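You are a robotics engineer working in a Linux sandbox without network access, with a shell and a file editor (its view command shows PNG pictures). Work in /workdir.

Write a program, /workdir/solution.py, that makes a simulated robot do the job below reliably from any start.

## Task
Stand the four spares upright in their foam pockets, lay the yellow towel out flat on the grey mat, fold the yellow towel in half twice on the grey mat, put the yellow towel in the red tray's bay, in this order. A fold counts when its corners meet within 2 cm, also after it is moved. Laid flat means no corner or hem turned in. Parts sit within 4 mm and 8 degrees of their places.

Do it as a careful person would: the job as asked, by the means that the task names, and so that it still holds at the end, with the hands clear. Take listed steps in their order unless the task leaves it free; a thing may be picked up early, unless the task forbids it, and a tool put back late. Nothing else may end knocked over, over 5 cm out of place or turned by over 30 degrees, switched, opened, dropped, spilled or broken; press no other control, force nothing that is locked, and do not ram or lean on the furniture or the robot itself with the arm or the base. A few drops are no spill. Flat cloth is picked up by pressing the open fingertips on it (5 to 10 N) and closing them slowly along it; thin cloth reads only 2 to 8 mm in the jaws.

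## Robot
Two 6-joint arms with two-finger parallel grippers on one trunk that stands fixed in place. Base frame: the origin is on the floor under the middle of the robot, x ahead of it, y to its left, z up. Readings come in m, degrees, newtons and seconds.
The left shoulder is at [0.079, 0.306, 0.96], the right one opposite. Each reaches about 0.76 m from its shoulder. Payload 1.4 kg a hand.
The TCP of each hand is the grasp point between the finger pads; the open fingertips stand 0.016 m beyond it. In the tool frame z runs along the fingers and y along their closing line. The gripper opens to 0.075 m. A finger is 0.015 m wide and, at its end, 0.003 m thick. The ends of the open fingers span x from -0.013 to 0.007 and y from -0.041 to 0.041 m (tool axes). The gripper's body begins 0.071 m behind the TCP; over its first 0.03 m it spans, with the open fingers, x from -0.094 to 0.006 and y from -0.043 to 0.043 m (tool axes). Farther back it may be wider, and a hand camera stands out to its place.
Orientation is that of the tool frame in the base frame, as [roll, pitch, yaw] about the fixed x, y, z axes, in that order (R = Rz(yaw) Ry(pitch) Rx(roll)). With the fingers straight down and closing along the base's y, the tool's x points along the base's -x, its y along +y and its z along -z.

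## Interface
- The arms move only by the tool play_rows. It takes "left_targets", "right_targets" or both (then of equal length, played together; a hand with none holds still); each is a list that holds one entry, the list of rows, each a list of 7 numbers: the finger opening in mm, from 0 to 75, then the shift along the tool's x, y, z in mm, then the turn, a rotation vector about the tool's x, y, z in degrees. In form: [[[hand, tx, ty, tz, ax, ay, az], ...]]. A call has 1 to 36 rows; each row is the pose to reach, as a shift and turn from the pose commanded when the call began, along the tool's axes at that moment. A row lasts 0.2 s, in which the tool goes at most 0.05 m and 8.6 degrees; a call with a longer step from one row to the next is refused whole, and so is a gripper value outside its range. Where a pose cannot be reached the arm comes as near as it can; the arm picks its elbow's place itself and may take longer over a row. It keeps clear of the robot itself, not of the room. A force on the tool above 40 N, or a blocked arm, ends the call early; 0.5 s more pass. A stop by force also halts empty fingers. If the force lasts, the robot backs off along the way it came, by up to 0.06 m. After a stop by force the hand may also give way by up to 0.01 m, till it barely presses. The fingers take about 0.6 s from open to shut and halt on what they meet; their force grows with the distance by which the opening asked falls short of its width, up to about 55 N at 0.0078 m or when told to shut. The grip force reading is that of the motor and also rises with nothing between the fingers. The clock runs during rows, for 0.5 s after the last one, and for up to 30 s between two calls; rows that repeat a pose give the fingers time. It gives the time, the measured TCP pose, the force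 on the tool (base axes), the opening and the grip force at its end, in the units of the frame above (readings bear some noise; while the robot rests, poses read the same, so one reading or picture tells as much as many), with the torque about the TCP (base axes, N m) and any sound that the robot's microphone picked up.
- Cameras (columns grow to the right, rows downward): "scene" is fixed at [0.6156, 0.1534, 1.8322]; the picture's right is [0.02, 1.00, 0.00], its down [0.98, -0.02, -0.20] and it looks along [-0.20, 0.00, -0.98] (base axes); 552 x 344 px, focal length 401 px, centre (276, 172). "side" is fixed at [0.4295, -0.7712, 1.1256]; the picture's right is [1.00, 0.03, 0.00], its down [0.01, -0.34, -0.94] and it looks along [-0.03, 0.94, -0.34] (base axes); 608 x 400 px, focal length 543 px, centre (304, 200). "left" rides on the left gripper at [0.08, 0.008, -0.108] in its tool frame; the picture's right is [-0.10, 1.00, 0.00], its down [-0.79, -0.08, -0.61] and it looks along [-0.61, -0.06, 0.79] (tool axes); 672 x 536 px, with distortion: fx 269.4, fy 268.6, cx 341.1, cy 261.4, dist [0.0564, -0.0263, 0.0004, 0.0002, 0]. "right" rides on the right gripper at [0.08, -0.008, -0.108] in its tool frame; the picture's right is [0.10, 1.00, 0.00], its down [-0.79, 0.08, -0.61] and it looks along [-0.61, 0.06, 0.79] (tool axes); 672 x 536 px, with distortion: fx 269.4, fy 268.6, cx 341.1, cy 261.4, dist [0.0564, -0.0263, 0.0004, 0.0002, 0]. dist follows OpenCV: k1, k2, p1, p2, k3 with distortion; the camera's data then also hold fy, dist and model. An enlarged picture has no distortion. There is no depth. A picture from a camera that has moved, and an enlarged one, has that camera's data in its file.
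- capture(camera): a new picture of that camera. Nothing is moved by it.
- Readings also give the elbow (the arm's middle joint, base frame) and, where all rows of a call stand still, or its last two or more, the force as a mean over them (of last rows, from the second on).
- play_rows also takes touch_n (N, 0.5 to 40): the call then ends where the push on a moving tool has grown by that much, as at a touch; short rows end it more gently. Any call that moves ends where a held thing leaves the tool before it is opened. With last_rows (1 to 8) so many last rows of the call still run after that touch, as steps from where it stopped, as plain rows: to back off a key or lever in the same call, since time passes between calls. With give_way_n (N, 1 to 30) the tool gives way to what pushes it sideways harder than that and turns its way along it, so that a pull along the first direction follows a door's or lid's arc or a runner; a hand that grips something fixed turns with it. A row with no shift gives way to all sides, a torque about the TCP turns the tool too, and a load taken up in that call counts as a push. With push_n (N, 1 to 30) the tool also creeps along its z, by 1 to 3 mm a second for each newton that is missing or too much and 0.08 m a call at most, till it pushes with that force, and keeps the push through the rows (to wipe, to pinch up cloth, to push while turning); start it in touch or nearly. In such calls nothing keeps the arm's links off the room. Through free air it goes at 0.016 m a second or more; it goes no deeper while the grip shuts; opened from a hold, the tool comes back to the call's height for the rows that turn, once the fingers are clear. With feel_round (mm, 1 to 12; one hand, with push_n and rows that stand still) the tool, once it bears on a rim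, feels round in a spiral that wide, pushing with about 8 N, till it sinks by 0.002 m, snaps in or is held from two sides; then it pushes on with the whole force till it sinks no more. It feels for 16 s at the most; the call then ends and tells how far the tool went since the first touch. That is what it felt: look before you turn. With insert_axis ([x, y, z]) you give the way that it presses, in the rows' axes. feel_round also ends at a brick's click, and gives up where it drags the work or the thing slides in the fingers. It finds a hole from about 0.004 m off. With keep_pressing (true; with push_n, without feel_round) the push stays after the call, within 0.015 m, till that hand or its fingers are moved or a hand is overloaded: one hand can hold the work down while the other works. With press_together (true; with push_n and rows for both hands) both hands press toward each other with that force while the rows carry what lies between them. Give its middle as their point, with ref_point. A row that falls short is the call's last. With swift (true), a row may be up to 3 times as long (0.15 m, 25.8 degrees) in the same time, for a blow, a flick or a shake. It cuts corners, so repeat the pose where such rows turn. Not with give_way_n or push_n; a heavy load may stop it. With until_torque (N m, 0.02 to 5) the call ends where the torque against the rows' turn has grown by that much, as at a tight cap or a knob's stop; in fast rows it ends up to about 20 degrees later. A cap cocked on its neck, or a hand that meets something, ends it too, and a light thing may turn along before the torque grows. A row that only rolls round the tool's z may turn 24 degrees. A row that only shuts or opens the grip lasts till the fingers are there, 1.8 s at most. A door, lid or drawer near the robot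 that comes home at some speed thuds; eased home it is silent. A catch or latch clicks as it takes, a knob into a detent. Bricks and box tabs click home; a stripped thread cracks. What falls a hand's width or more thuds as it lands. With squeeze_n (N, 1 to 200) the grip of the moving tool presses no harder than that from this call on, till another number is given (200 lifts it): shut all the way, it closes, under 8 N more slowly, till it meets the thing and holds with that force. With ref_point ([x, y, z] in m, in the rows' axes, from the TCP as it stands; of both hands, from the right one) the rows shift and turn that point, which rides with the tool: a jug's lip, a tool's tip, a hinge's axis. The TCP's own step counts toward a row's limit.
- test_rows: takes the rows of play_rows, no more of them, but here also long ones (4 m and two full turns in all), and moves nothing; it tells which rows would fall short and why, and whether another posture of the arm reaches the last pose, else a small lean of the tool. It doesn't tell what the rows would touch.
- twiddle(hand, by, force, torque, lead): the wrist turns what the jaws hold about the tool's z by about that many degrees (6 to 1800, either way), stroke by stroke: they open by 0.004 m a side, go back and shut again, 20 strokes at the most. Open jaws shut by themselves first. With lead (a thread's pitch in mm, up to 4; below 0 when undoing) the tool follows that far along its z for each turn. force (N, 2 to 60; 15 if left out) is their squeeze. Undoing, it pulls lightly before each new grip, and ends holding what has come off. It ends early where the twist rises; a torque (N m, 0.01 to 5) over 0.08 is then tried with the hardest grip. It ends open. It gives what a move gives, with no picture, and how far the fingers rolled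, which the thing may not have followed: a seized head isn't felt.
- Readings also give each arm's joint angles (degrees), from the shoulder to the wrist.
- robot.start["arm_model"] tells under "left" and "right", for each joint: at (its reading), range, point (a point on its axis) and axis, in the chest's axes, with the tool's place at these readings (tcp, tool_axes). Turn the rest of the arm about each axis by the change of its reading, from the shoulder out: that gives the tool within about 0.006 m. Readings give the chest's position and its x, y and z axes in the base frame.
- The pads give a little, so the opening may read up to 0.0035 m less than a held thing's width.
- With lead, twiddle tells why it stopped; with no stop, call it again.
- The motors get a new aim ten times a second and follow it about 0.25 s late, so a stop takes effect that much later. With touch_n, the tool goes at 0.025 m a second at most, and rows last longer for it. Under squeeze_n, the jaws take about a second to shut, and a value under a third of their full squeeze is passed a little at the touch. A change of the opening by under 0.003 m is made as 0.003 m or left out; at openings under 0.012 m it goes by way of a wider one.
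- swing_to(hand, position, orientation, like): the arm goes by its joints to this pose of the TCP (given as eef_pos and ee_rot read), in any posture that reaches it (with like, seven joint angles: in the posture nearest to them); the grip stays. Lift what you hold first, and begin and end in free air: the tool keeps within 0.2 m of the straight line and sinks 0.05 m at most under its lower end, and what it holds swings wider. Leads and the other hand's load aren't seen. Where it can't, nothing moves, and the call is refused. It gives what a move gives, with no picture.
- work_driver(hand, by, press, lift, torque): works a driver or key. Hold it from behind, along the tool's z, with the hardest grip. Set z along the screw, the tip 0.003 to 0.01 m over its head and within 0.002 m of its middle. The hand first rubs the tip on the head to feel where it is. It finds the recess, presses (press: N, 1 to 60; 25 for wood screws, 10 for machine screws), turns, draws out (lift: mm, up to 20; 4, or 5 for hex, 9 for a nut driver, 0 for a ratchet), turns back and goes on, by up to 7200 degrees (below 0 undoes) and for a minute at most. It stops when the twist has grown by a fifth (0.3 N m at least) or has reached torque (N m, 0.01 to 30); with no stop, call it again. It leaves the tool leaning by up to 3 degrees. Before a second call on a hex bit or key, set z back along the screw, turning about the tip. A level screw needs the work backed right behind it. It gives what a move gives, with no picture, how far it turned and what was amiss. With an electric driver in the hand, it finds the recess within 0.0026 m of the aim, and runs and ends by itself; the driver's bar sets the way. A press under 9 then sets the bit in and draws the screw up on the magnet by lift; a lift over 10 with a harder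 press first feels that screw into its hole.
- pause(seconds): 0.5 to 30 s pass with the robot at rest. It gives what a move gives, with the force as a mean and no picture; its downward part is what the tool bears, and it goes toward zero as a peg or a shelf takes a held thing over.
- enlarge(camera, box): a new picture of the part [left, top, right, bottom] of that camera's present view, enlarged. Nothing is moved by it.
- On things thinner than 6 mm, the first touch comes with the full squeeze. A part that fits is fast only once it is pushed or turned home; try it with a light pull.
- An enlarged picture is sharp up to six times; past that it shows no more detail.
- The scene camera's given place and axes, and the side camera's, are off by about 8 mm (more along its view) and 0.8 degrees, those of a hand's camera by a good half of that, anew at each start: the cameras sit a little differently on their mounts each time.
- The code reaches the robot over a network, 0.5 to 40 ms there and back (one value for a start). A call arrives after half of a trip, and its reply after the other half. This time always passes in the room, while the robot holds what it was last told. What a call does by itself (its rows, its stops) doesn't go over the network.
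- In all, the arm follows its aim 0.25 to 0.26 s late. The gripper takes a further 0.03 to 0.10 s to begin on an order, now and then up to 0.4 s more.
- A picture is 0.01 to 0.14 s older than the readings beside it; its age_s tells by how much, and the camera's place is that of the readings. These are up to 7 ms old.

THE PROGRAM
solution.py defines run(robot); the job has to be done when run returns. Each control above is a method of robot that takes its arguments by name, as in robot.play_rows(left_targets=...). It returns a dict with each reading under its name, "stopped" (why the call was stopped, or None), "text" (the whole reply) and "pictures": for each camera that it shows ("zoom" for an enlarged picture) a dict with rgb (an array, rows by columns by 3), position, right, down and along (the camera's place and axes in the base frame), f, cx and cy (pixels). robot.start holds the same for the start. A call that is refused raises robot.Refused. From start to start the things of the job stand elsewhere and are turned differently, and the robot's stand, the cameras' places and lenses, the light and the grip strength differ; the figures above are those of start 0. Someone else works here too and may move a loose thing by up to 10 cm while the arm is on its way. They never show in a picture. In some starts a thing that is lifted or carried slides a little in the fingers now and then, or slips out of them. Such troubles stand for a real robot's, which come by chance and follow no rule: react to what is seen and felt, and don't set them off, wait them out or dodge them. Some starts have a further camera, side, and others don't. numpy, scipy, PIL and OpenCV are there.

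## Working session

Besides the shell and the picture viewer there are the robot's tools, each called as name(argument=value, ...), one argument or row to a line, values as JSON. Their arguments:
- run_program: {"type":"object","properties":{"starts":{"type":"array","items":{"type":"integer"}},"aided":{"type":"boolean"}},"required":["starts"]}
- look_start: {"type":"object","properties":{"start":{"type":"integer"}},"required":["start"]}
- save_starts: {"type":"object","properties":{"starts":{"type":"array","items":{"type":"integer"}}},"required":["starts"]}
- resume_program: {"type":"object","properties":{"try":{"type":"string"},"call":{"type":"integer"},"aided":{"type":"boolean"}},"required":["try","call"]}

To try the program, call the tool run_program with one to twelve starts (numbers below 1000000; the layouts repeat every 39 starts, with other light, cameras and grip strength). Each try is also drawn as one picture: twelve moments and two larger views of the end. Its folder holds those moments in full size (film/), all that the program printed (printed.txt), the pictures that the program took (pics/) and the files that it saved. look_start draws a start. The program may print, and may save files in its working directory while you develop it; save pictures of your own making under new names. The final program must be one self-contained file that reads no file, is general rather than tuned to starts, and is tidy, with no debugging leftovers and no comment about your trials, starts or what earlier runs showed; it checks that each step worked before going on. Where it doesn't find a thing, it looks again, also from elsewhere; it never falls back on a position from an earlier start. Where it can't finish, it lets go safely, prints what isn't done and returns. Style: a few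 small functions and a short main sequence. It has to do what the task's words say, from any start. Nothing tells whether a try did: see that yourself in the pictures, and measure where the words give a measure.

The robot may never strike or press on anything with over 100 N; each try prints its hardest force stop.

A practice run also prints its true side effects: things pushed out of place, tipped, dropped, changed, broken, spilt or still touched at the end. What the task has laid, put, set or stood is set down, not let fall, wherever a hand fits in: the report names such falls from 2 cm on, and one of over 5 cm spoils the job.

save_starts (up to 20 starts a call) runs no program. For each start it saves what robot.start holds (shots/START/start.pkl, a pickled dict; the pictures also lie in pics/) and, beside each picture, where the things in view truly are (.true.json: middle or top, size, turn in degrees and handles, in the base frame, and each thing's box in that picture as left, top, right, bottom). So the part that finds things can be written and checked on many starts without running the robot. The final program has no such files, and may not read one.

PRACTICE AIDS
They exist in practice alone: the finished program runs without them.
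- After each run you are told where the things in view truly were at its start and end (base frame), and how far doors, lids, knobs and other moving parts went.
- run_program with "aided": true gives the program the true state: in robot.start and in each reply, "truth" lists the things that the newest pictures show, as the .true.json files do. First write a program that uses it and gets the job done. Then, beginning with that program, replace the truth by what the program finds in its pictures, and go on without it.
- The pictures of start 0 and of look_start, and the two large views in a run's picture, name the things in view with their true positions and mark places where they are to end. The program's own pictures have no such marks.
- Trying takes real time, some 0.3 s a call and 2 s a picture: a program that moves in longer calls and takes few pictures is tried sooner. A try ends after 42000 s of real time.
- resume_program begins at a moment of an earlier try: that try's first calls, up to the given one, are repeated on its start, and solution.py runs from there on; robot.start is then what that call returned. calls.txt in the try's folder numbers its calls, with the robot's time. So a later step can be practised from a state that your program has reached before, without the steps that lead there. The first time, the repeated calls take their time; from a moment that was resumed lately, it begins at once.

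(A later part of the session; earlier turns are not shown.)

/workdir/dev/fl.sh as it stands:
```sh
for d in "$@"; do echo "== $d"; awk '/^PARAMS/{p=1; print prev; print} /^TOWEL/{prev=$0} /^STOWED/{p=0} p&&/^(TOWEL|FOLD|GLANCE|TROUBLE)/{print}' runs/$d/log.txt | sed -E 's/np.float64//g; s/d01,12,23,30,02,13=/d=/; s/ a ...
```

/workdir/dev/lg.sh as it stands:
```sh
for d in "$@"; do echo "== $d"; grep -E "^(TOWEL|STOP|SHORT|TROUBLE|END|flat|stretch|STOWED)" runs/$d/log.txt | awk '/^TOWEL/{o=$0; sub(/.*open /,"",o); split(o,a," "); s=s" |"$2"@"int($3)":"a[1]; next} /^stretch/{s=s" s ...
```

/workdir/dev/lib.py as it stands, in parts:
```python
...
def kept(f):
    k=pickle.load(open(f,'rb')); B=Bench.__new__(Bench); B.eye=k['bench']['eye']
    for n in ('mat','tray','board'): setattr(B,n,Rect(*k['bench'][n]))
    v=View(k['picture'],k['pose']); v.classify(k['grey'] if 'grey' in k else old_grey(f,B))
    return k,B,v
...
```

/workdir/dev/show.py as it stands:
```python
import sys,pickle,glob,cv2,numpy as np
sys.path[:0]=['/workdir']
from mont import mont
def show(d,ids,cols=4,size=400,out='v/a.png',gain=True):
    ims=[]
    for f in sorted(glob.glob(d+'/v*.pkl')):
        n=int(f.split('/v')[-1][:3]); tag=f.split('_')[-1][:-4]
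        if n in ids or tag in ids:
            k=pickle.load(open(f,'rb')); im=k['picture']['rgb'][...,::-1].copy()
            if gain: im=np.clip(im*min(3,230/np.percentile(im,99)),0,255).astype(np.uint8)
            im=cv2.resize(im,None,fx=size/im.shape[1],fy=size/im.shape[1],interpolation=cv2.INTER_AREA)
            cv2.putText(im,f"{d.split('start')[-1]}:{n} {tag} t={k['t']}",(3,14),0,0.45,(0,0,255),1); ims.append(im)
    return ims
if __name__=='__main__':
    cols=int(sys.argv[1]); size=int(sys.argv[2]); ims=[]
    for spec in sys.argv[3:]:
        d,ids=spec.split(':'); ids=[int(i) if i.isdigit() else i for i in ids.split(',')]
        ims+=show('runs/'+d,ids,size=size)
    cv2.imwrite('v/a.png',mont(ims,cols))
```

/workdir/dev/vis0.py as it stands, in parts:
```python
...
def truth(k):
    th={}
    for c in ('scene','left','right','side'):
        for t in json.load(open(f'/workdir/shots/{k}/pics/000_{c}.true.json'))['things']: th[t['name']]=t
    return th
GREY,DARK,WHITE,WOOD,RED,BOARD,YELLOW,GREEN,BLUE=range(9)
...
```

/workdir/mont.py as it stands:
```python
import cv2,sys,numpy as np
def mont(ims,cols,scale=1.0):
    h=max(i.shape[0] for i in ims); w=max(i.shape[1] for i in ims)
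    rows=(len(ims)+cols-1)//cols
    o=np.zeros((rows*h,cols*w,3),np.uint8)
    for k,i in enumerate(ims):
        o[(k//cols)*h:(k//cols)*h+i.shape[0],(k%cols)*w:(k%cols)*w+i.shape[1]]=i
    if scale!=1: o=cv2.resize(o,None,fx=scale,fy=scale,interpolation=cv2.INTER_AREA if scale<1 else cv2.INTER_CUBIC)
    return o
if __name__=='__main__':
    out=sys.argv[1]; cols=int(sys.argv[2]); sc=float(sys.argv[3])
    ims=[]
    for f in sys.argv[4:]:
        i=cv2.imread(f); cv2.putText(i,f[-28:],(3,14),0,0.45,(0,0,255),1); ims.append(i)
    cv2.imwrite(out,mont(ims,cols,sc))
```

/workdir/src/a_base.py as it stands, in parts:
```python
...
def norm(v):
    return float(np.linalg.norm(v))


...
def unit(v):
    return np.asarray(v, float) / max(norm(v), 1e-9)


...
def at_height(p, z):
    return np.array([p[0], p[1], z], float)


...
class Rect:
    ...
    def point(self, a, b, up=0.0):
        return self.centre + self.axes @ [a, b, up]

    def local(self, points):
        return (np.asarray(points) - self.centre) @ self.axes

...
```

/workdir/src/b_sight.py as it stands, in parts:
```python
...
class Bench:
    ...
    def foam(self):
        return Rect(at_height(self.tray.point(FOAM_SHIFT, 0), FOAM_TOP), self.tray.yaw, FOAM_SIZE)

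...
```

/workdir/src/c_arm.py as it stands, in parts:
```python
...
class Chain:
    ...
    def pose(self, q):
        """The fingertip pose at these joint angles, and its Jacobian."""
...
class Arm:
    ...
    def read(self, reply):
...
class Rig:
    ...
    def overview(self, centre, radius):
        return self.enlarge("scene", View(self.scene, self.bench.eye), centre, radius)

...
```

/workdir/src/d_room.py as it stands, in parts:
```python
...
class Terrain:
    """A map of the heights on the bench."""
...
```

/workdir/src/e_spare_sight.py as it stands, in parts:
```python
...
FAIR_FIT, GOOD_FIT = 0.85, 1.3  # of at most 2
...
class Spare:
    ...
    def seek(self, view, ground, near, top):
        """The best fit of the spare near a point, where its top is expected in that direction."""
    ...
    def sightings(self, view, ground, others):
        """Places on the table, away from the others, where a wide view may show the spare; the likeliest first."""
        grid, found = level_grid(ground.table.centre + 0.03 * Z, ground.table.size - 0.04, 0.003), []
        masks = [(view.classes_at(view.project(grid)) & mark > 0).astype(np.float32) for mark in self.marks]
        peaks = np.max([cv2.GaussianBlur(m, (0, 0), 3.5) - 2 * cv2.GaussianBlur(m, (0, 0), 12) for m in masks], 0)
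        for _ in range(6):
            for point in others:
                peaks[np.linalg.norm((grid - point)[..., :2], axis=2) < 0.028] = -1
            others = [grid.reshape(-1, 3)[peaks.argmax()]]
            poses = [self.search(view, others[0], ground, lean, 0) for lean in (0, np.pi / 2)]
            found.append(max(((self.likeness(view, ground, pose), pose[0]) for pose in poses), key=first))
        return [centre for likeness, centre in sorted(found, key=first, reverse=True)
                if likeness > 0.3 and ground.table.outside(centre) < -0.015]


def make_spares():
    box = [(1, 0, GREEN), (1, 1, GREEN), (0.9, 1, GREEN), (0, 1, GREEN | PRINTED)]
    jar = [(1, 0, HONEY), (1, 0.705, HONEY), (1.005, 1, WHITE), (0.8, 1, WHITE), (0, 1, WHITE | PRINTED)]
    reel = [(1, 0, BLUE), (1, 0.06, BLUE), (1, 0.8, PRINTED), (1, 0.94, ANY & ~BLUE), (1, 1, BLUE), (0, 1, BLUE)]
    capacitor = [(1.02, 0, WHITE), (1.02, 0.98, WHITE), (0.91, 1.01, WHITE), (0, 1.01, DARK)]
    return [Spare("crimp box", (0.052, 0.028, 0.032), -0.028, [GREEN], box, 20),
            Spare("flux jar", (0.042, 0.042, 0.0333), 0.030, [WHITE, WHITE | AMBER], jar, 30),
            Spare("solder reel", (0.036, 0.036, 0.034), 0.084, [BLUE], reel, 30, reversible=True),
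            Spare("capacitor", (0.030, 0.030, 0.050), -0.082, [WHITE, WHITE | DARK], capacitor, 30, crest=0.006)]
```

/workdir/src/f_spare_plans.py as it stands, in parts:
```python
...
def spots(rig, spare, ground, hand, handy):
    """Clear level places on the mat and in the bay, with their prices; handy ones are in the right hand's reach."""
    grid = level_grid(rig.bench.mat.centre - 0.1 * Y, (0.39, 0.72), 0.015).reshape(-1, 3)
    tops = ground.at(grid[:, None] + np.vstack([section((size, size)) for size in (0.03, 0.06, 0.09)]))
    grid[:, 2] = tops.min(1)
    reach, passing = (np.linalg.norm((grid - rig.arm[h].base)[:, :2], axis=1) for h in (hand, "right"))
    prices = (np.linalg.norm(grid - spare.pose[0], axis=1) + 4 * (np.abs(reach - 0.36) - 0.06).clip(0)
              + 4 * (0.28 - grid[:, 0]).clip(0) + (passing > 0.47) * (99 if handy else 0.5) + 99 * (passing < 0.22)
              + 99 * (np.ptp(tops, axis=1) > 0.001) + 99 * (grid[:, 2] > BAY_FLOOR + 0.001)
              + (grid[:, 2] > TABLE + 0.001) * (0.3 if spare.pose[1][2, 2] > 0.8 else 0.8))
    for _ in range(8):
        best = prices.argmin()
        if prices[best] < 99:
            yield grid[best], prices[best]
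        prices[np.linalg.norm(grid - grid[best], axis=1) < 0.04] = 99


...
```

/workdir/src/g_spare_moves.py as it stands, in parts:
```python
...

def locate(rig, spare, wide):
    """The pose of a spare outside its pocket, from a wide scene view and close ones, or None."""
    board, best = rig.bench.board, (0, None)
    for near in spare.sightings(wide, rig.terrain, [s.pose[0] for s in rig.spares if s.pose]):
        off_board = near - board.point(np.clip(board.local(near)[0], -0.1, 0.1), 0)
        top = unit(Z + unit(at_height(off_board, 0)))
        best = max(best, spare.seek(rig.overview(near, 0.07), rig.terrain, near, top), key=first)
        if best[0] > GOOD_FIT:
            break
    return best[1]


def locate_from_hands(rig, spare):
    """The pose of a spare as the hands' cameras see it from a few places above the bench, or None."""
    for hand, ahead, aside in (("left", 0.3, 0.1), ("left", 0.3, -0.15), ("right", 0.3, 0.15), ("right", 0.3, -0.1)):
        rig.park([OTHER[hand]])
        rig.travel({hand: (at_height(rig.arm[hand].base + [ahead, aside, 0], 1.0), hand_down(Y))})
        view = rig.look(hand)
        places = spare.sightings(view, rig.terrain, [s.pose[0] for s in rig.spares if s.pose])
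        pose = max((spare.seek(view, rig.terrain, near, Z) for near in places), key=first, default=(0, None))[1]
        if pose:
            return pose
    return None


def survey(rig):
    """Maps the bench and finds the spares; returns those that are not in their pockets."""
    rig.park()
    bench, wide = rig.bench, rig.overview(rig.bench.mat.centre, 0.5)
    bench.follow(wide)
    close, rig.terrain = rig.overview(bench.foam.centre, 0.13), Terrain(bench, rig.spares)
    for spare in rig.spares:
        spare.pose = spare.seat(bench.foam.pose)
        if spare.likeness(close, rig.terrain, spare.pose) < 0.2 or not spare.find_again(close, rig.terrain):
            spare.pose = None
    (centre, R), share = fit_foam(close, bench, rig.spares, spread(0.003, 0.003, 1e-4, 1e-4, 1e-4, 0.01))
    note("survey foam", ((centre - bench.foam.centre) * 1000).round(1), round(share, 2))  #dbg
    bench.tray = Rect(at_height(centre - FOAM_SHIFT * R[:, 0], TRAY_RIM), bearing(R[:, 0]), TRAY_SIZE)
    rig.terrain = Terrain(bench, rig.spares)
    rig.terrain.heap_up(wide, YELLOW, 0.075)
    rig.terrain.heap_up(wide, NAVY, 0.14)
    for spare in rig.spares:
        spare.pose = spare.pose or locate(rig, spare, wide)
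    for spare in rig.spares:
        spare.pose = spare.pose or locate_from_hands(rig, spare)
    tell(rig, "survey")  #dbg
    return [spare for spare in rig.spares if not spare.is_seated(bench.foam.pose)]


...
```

View /workdir/v/a.png

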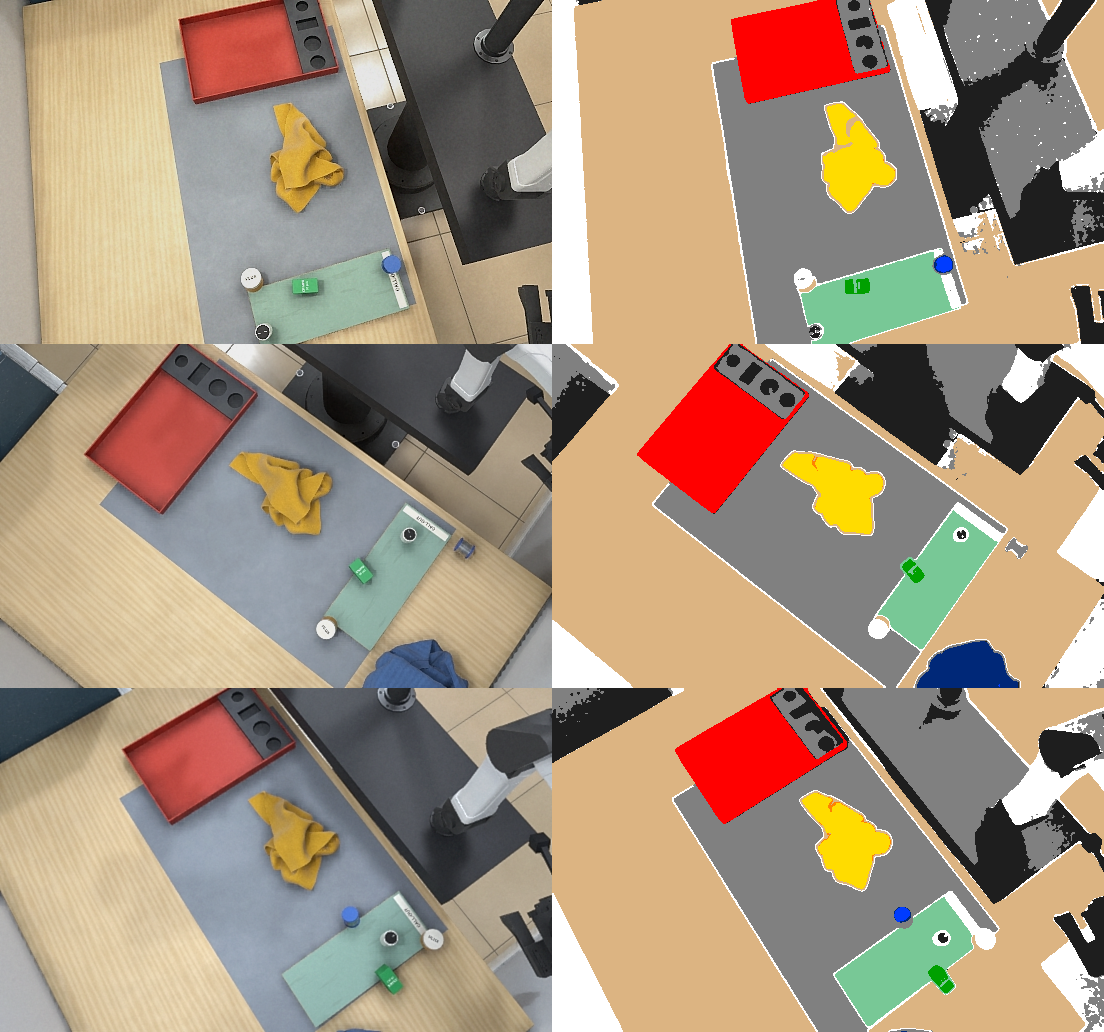

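```bash
cd /workdir; python3 - <<'EOF'
def sub(f,a,b,n=1):
    s=open(f).read(); assert s.count(a)>=1,(f,a); open(f,'w').write(s.replace(a,b) if n==0 else s.replace(a,b,n))
def cut(f,a,b,new):
    s=open(f).read(); i=s.index(a); j=s.index(b,i) if b else len(s); open(f,'w').write(s[:i]+new+s[j:])
f='src/g_spare_moves.py'
cut(f,'def locate(','def locate_from_hands','''def places_to_look(rig, spare, last, wide):
    """Where a spare may be: where it last was, then where scene views of the board and beyond suggest."""
    others, bench = [s.pose[0] for s in rig.spares if s.pose], rig.bench
    if last:
        yield last[0]
    for centre in (bench.board.centre, None, bench.mat.centre, bench.tray.centre):
        view = wide if centre is None else rig.overview(centre, 0.23)
        yield from spare.sightings(view, rig.terrain, others)[:3]


def locate(rig, spare, last, wide):
    """The pose of a spare as close scene views show it, or None."""
    board, best, tried = rig.bench.board, (0, None), []
    for near in places_to_look(rig, spare, last, wide):
        if all(norm(near - place) > 0.01 for place in tried):
            tried.append(near)
            top = unit(Z + unit(at_height(near - board.point(np.clip(board.local(near)[0], -0.1, 0.1), 0), 0)))
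            best = max(best, spare.seek(rig.overview(near, 0.07), rig.terrain, near, top), key=first)
            if best[0] > GOOD_FIT:
                break
    return best[1]


''')
sub(f,'''    close, rig.terrain = rig.overview(bench.foam.centre, 0.13), Terrain(bench, rig.spares)
''','''    close, rig.terrain = rig.overview(bench.foam.centre, 0.13), Terrain(bench, rig.spares)
    last = {spare: spare.pose for spare in rig.spares}
''')
sub(f,"locate(rig, spare, wide)\n","locate(rig, spare, last[spare], wide)\n")
sub('src/e_spare_sight.py',"for _ in range(6):","for _ in range(8):")
sub('src/e_spare_sight.py','0.084, [BLUE], reel','0.084, [BLUE, BLUE | NAVY], reel')
EOF
cat > dev/t32.py <<'EOF'
exec(open('/workdir/dev/lib.py').read())
TN={'crimp box':'crimp box','flux jar':'flux jar','solder reel':'small solder reel','capacitor':'white run capacitor'}
S=make_spares(); ims=[]
for d in sorted(glob.glob('runs/013_start*')):
    f=glob.glob(d+'/v008_*.pkl')[0]; k,B,v=kept(f); T=truth(int(d.split('start')[1])); M=np.array(T['grey mat']['top']); ground=Terrain(B,S); out=d[5:]+f' {v.focal[0]:.0f}'; others=[]
    for s in S:
        if TN[s.name] not in T: continue
        c=B.mat.centre+(np.array(T[TN[s.name]]['centre'])-M)@B.mat.axes.T
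        out+=f' {s.name[:4]} {[round(1000*norm(p-c)) for p in s.sightings(v,ground,others)]}'; others.append(c)
    print(out)
EOF
python3 dev/t32.py
```

```text
013_start13 1536 crim [] flux [] sold [] capa []
013_start14 1347 crim [] flux [] sold [] capa [534, 535, 627, 689]
013_start16 1325 crim [] flux [] sold [] capa [588]
013_start17 1982 crim [] flux [] sold [] capa []
013_start19 1868 crim [] flux [495, 491, 507] sold [829] capa [604]
013_start2 1457 crim [] flux [504, 482] sold [] capa []
013_start21 1748 crim [] flux [359, 332, 369] sold [776, 795, 768] capa []
013_start22 1958 crim [] flux [] sold [] capa []
013_start3 1464 crim [] flux [424, 424, 423] sold [] capa []
013_start6 1474 crim [] flux [439, 439] sold [] capa []
013_start7 1342 crim [] flux [] sold [] capa []
013_start9 1912 crim [] flux [473, 478] sold [863] capa []
```

```bash
cd /workdir; sh dev/lg.sh 013_start2 013_start6 013_start7 013_start9 013_start14 013_start16 013_start17 013_start19 | cut -c1-900; sh dev/fl.sh 013_start9 013_start16 013_start19 013_start6
```

```text
== 013_start2
 |26@40:0.26 |29@65:0.34 span0.41 |32@99:0.45 |34@104:0.5 span0.314 |37@143:0.47 span0.444 |40@173:0.51 |42@178:0.57 span0.311 |45@217:0.37 span0.435 |48@252:0.48 |50@261:0.56 span0.353 |53@295:0.79 <STOP stopped in row 8 (left hand): the held thing left the t> |56@325:0.45 span0.458 |59@354:0.55 |61@359:0.6 span0.34 |64@399:1.0 |77@434:0.52 |85@468:0.28 <SHORT right ['row 10 (row 10: the arm is stretched; short by> <STOP stopped in row 7 (right hand): the arm was blocked; the> <STOP stopped in row 4 (right hand): the arm was blocked; the> <STOP stopped in row 1 (right hand): the force on the tool pa> <STOP stopped in row 1 (right hand): the arm was blocked; the> |92@493:0.26 <STOWED>
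== 013_start6
 |26@39:0.26 |29@63:0.31 span0.312 |32@99:0.37 span0.291 |35@141:0.17 span0.21 |38@173:0.25 <TROUBLE no second corner> |40@183:0.29 <TROUBLE no second corner> |42@193:0.3 <TROUBLE no second corner> <TROUBLE no long side of the towel was found> |44@207:0.22 |47@230:0.27 span0.29 |50@266:0.33 span0.28 |53@304:0.22 span0.27 |56@341:0.23 <STOP stopped in row 1 (right hand): the held thing left the > <TROUBLE the pinch missed the towel> |59@365:0.23 <STOP stopped in row 7 (right hand): the held thing left the > <TROUBLE the pinch missed the towel> |62@388:0.23 <STOP stopped in row 12 (right hand): the arm was blocked; th> <STOP stopped in row 5 (right hand): the held thing left the > <TROUBLE the pinch missed the towel> <TROUBLE no second corner> |65@421:0.24 <STOP stopped in row 13 (right hand): the arm was blocked; th> <STOP stopped in row 5 (right hand): the held thing left the > <TROUBLE 
== 013_start7
 |26@38:0.26 |29@76:0.34 span0.444 |32@107:0.41 |34@112:0.46 span0.305 |37@152:0.39 span0.395 |40@181:0.5 |42@187:0.57 span0.355 |45@231:0.6 |48@264:0.52 span0.463 |51@292:0.52 |53@298:0.58 span0.349 |56@335:0.99 |69@369:0.51 |77@404:0.26 |84@434:0.24 <STOWED>
== 013_start9
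 |26@35:0.26 |29@63:0.34 span0.429 |32@94:0.37 |34@99:0.4 <TROUBLE no second corner> |36@110:0.34 span0.429 |39@140:0.37 |41@146:0.47 span0.337 |44@186:0.6 |47@212:0.39 span0.463 |50@238:0.5 |52@245:0.6 span0.349 |55@281:0.98 <STOP stopped in row 8 (left hand): the force on the tool pas> <TROUBLE the pinch missed the towel> |63@308:1.0 |76@340:0.53 <TROUBLE the hand did not get to the towel's hem> |79@352:0.53 |82@379:0.39 span0.346
== 013_start14
 |26@38:0.26 |29@67:0.23 <TROUBLE no second corner> |31@76:0.25 span0.44 |34@113:0.39 |36@119:0.44 span0.344 |39@152:0.89 span0.343 |43@190:1.0 |56@229:0.53 |64@257:0.27 |71@294:0.26 <STOWED> |73@294:0.26 |76@320:0.13 <TROUBLE the pinch missed the towel> |79@344:0.14 <SHORT left ['row 19 (row 19: the arm would meet the other ar> <SHORT left ['row 1 (row 1: the arm would meet the other arm;> <SHORT left ['row 1 (row 1: the arm would meet the other arm;> <TROUBLE the hand did not get to the towel's hem> <SHORT left ['row 1 (row 1: the arm would meet the other arm;> |82@351:0.13 <SHORT left ['row 1 (row 1: the arm would meet the other arm;> <SHORT left ['row 1 (row 1: the arm would meet the other arm;> <SHORT left ['row 1 (row 1: the arm would meet the other arm;> <TROUBLE the hand did not get to the towel's hem> <TROUBLE no second corner> <SHORT left ['row 1 (row 1: the arm would meet the 
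== 013_start16
 |26@43:0.26 |29@73:0.36 span0.433 |32@105:0.34 |34@112:0.44 span0.327 |37@152:0.57 |40@181:0.46 span0.459 |43@210:0.42 |45@215:0.48 span0.352 |48@253:1.0 |61@288:0.52 |69@324:0.28 |76@355:0.27 <STOWED> |78@355:0.27 <STOP stopped in row 12 (left hand): the arm was blocked; the> |81@384:0.26 <TROUBLE the hand did not get to the towel's hem> |84@397:0.26 <TROUBLE the hand did not get to the towel's hem> |87@410:0.27 <TROUBLE the hand did not get to the towel's hem> <TROUBLE no second corner> |90@431:0.31 <TROUBLE the hand did not get to the towel's hem> |93@448:0.32 <TROUBLE the hand did not get to the towel's hem> |96@466:0.32 <TROUBLE the hand did not get to the towel's hem> <TROUBLE no second corner> |99@492:0.29 <TROUBLE the hand did not get to the towel's hem> |102@505:0.3 <TROUBLE the hand did not get to the towel's hem> |105@518:0.3 span0.314 |108@566:0.36 span0.352
== 013_start17
 |26@38:0.26 |29@82:0.29 span0.428 |32@113:0.37 |34@119:0.46 span0.302 |37@155:0.4 span0.457 |40@188:0.51 |42@193:0.57 span0.33 |45@236:0.89 span0.32 |49@274:0.88 span0.286 |53@312:0.96 span0.35 |57@349:0.99 |70@383:0.52 |78@412:0.28 |85@449:0.22 <STOWED>
== 013_start19
 |26@41:0.26 |29@72:0.34 span0.403 |32@101:0.41 |34@106:0.45 span0.316 |37@144:0.3 span0.431 |40@177:0.5 |42@184:0.55 span0.343 |45@226:0.39 <STOP stopped in row 6 (left hand): the held thing left the t> |48@258:0.46 span0.457 |51@287:0.55 |53@292:0.62 span0.366 |56@336:0.81 span0.359 |60@374:1.0 |73@407:0.53 |81@443:0.29 |88@475:0.22 <STOWED>
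== 013_start9
TOWEL 55 281.4 box [281. 378.] yaw 3.0 TRUE [[190,185,8],[-83,183,3],[-67,-194,3],[208,-172,3]] d=[273,377,276,357,458,459]
PARAMS {'tab1': (0.014),'inset2': (0.06),'tab2': (0.026),'tab3': (0.028)}
GLANCE closed 294.9 [[179,193,5],[-88,184,1],[-68,-194,2],[200,-178,3]] {'left': ([-89,169,5],0.0),'right': ([-69,-179,2],0.007)}
TROUBLE the pinch missed the towel
TOWEL 63 308.0 box [278. 377.] yaw 2.9 TRUE [[179,193,5],[-98,181,3],[-73,-194,3],[197,-180,3]] d=[277,376,270,373,462,466]
TOWEL 63 308.0 box [278. 377.] yaw 2.9 TRUE [[179,193,5],[-98,181,3],[-73,-194,3],[197,-180,3]] d=[277,376,270,373,462,466]
PARAMS {'tab1': (0.014),'inset2': (0.06),'tab2': (0.026),'tab3': (0.036)}
GLANCE closed 322.5 [[163,195,6],[-103,182,3],[-77,-194,2],[190,-177,3]] {'left': ([-104,167,1],0.0026),'right': ([-76,-181,1],0.0083)}
GLANCE lifted 324.4 [[163,195,6],[-85,179,33],[-58,-191,27],[190,-177,3]] {'left': ([-82,166,32],0.0016),'right': ([-58,-179,29],0.0026)}
FOLD left start [-97,179,3] end [177,192,3] [161,194,3] a [-84,166,0] b [144,181,0] w 0.0016
FOLD right start [-71,-192,3] end [196,-177,3] [188,-176,3] a [-61,-179,0] b [172,-166,0] w 0.0026
GLANCE placed 330.6 [[168,196,3],[142,197,19],[178,-175,7],[196,-169,3]] {'left': ([142,180,14],0.0016),'right': ([177,-164,13],0.0026)}
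TOWEL 76 340.9 box [143. 381.] yaw 5.8 TRUE [[164,196,4],[141,202,19],[190,-165,19],[195,-172,3]] d=[24,370,9,369,362,378]
TROUBLE the hand did not get to the towel's hem
TOWEL 79 352.2 box [143. 382.] yaw 5.3 TRUE [[164,196,4],[141,202,19],[190,-165,19],[195,-172,3]] d=[24,370,9,369,362,378]
TOWEL 82 379.8 box [274. 157.] yaw 33.5 TRUE [[235,147,18],[250,118,65],[6,-32,3],[-17,17,6]] d=[33,286,54,284,291,285]
== 013_start16
TOWEL 48 253.7 box [281. 380.] yaw 1.2 TRUE [[179,177,4],[-96,177,7],[-82,-200,3],[188,-182,3]] d=[275,377,271,359,459,458]
PARAMS {'tab1': (0.018),'inset2': (0.06),'tab2': (0.026),'tab3': (0.028)}
GLANCE closed 268.9 [[169,184,4],[-100,176,4],[-83,-199,5],[181,-187,3]] {'left': ([-95,164,4],0.0081),'right': ([-82,-185,3],0.0085)}
GLANCE lifted 270.8 [[169,184,4],[-79,175,34],[-64,-197,29],[181,-187,3]] {'left': ([-76,162,34],0.0026),'right': ([-64,-184,30],0.0026)}
FOLD left start [-93,178,3] end [179,177,3] [169,183,3] a [-77,164,0] b [148,172,0] w 0.0026
FOLD right start [-80,-199,3] end [187,-181,3] [181,-187,3] a [-65,-184,0] b [159,-177,0] w 0.0026
GLANCE placed 277.8 [[173,181,3],[149,184,20],[161,-191,13],[187,-188,3]] {'left': ([151,171,16],0.0026),'right': ([160,-172,13],0.0026)}
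TOWEL 61 288.5 box [139. 381.] yaw 3.7 TRUE [[166,185,3],[155,184,16],[169,-191,10],[186,-188,3]] d=[11,375,17,374,376,373]
GLANCE closed 302.1 [[167,193,4],[157,188,25],[171,-181,10],[187,-179,3]] {'left': ([109,179,10],0.007)}
GLANCE lifted 303.9 [[153,193,14],[157,165,44],[171,-181,10],[187,-179,3]] {'left': ([108,161,34],0.0033)}
FOLD left start [165,182,3] end [185,-186,3] [186,-178,3] a [106,158,0] b [124,-157,0] w 0.0033
GLANCE placed 311.1 [[177,-139,42],[176,-157,50],[176,-189,9],[192,-186,3]] {'left': ([130,-154,27],0.0033)}
TOWEL 69 324.5 box [147. 196.] yaw 5.6 TRUE [[182,-181,30],[178,-200,14],[177,-188,9],[192,-186,3]] d=[19,12,15,11,9,20]
GLANCE closed 338.0 [[175,-184,29],[169,-203,13],[169,-190,9],[184,-188,3]] {'right': ([70,-106,14],0.0081)}
GLANCE hanging 344.3 [[104,-403,83],[74,-410,77],[63,-399,77],[48,-363,44]] {'right': ([89,-327,187],0.0078)}
GLANCE placed 347.8 [[82,-413,27],[64,-424,8],[54,-422,7],[24,-367,6]] {'right': ([-17,-325,25],0.0078)}
TOWEL 76 355.4 box [153. 194.] yaw -7.1 TRUE [[55,-415,28],[36,-426,7],[27,-424,7],[-2,-367,7]] d=[22,9,64,75,29,70]
== 013_start19
TOWEL 60 374.5 box [280. 378.] yaw 1.6 TRUE [[176,194,7],[-95,190,5],[-89,-187,3],[186,-180,9]] d=[271,377,275,374,464,465]
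PARAMS {'tab1': (0.018),'inset2': (0.04),'tab2': (0.02),'tab3': (0.036)}
GLANCE closed 389.0 [[171,195,7],[-94,190,4],[-87,-186,5],[173,-182,9]] {'left': ([-95,179,5],0.0064),'right': ([-85,-175,1],0.0084)}
GLANCE lifted 390.7 [[171,195,7],[-72,191,30],[-62,-188,28],[173,-182,9]] {'left': ([-73,179,35],0.0028),'right': ([-63,-178,25],0.0024)}
FOLD left start [-93,189,3] end [174,194,3] [170,194,3] a [-79,176,0] b [151,183,0] w 0.0028
FOLD right start [-88,-184,3] end [186,-178,3] [173,-179,3] a [-72,-170,0] b [152,-168,0] w 0.0024
GLANCE placed 397.5 [[181,189,10],[154,200,8],[154,-178,16],[174,-182,8]] {'left': ([152,186,16],0.0028),'right': ([155,-170,16],0.0024)}
TOWEL 73 407.7 box [142. 381.] yaw -1.4 TRUE [[186,190,7],[169,189,14],[174,-176,16],[175,-181,10]] d=[17,365,5,371,366,370]
GLANCE closed 420.8 [[186,195,5],[171,192,19],[173,-175,15],[174,-180,10]] {'left': ([153,189,13],0.0076)}
GLANCE lifted 422.7 [[186,171,30],[170,170,41],[173,-175,15],[174,-180,10]] {'left': ([153,169,37],0.0056)}
FOLD left start [185,188,3] end [175,-178,3] [174,-177,3] a [145,172,0] b [136,-155,0] w 0.0056
GLANCE placed 429.8 [[170,-149,24],[154,-150,31],[181,-192,13],[183,-197,7]] {'left': ([140,-151,22],0.0064)}
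TOWEL 81 443.4 box [145. 206.] yaw -3.0 TRUE [[165,-168,21],[147,-183,15],[173,-202,14],[174,-207,9]] d=[23,32,5,40,35,36]
GLANCE closed 457.2 [[161,-170,21],[141,-184,15],[162,-207,13],[166,-211,8]] {'right': ([72,-102,8],0.0082)}
GLANCE hanging 463.5 [[128,-389,84],[112,-401,94],[64,-398,55],[43,-374,21]] {'right': ([87,-329,171],0.008)}
GLANCE placed 467.0 [[81,-393,44],[60,-407,38],[40,-397,12],[34,-389,7]] {'right': ([-9,-332,27],0.0078)}
TOWEL 88 475.4 box [147. 179.] yaw -1.4 TRUE [[75,-401,30],[52,-414,24],[34,-400,12],[28,-391,7]] d=[26,23,11,48,41,33]
== 013_start6
```

```bash
cd /workdir; python3 dev/show.py 4 400 013_start16:26,29,32,34,37,40,43,45 013_start19:29,32,34,37,40,42,45,48,51,53 013_start14:34,36; grep -h "^hems" runs/013_start16/log.txt runs/013_start19/log.txt runs/013_start14/log.txt | cut -c1-150
```

```text
hems [0.5012 0.4128 0.7985] []
hems [ 0.4976 -0.0058  0.7931] [(np.float64(0.48), [0.377, 0.264])]
hems [ 0.4979 -0.0135  0.7928] [(np.float64(0.52), [0.38, 0.252])]
hems [0.5006 0.4318 0.7885] [(np.float64(0.93), [0.346, 0.145])]
hems [ 0.4986 -0.0205  0.7924] [(np.float64(0.55), [0.377, 0.271])]
hems [0.5026 0.4347 0.7879] [(np.float64(0.95), [0.347, 0.151])]
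hems [0.5001 0.3305 0.7911] [(np.float64(0.93), [0.346, 0.069])]
hems [ 0.4985 -0.0618  0.7922] []
hems [0.5004 0.3305 0.7916] [(np.float64(0.96), [0.347, 0.071])]
hems [0.4989 0.3409 0.7928] []
hems [ 0.499  -0.0761  0.7925] [(np.float64(0.31), [0.344, 0.196])]
hems [ 0.4994 -0.0829  0.7923] [(np.float64(0.33), [0.344, 0.186])]
hems [0.5019 0.3585 0.7927] [(np.float64(0.81), [0.317, 0.067])]
hems [ 0.5033 -0.0911  0.7893] []
hems [0.5031 0.3587 0.7928] [(np.float64(0.84), [0.315, 0.07])]
hems [0.502  0.4482 0.7938] []
hems [0.5015 0.0198 0.7909] [(np.float64(0.97), [0.343, 0.322])]
hems [0.5015 0.0144 0.7929] [(np.float64(0.96), [0.344, 0.309])]
```

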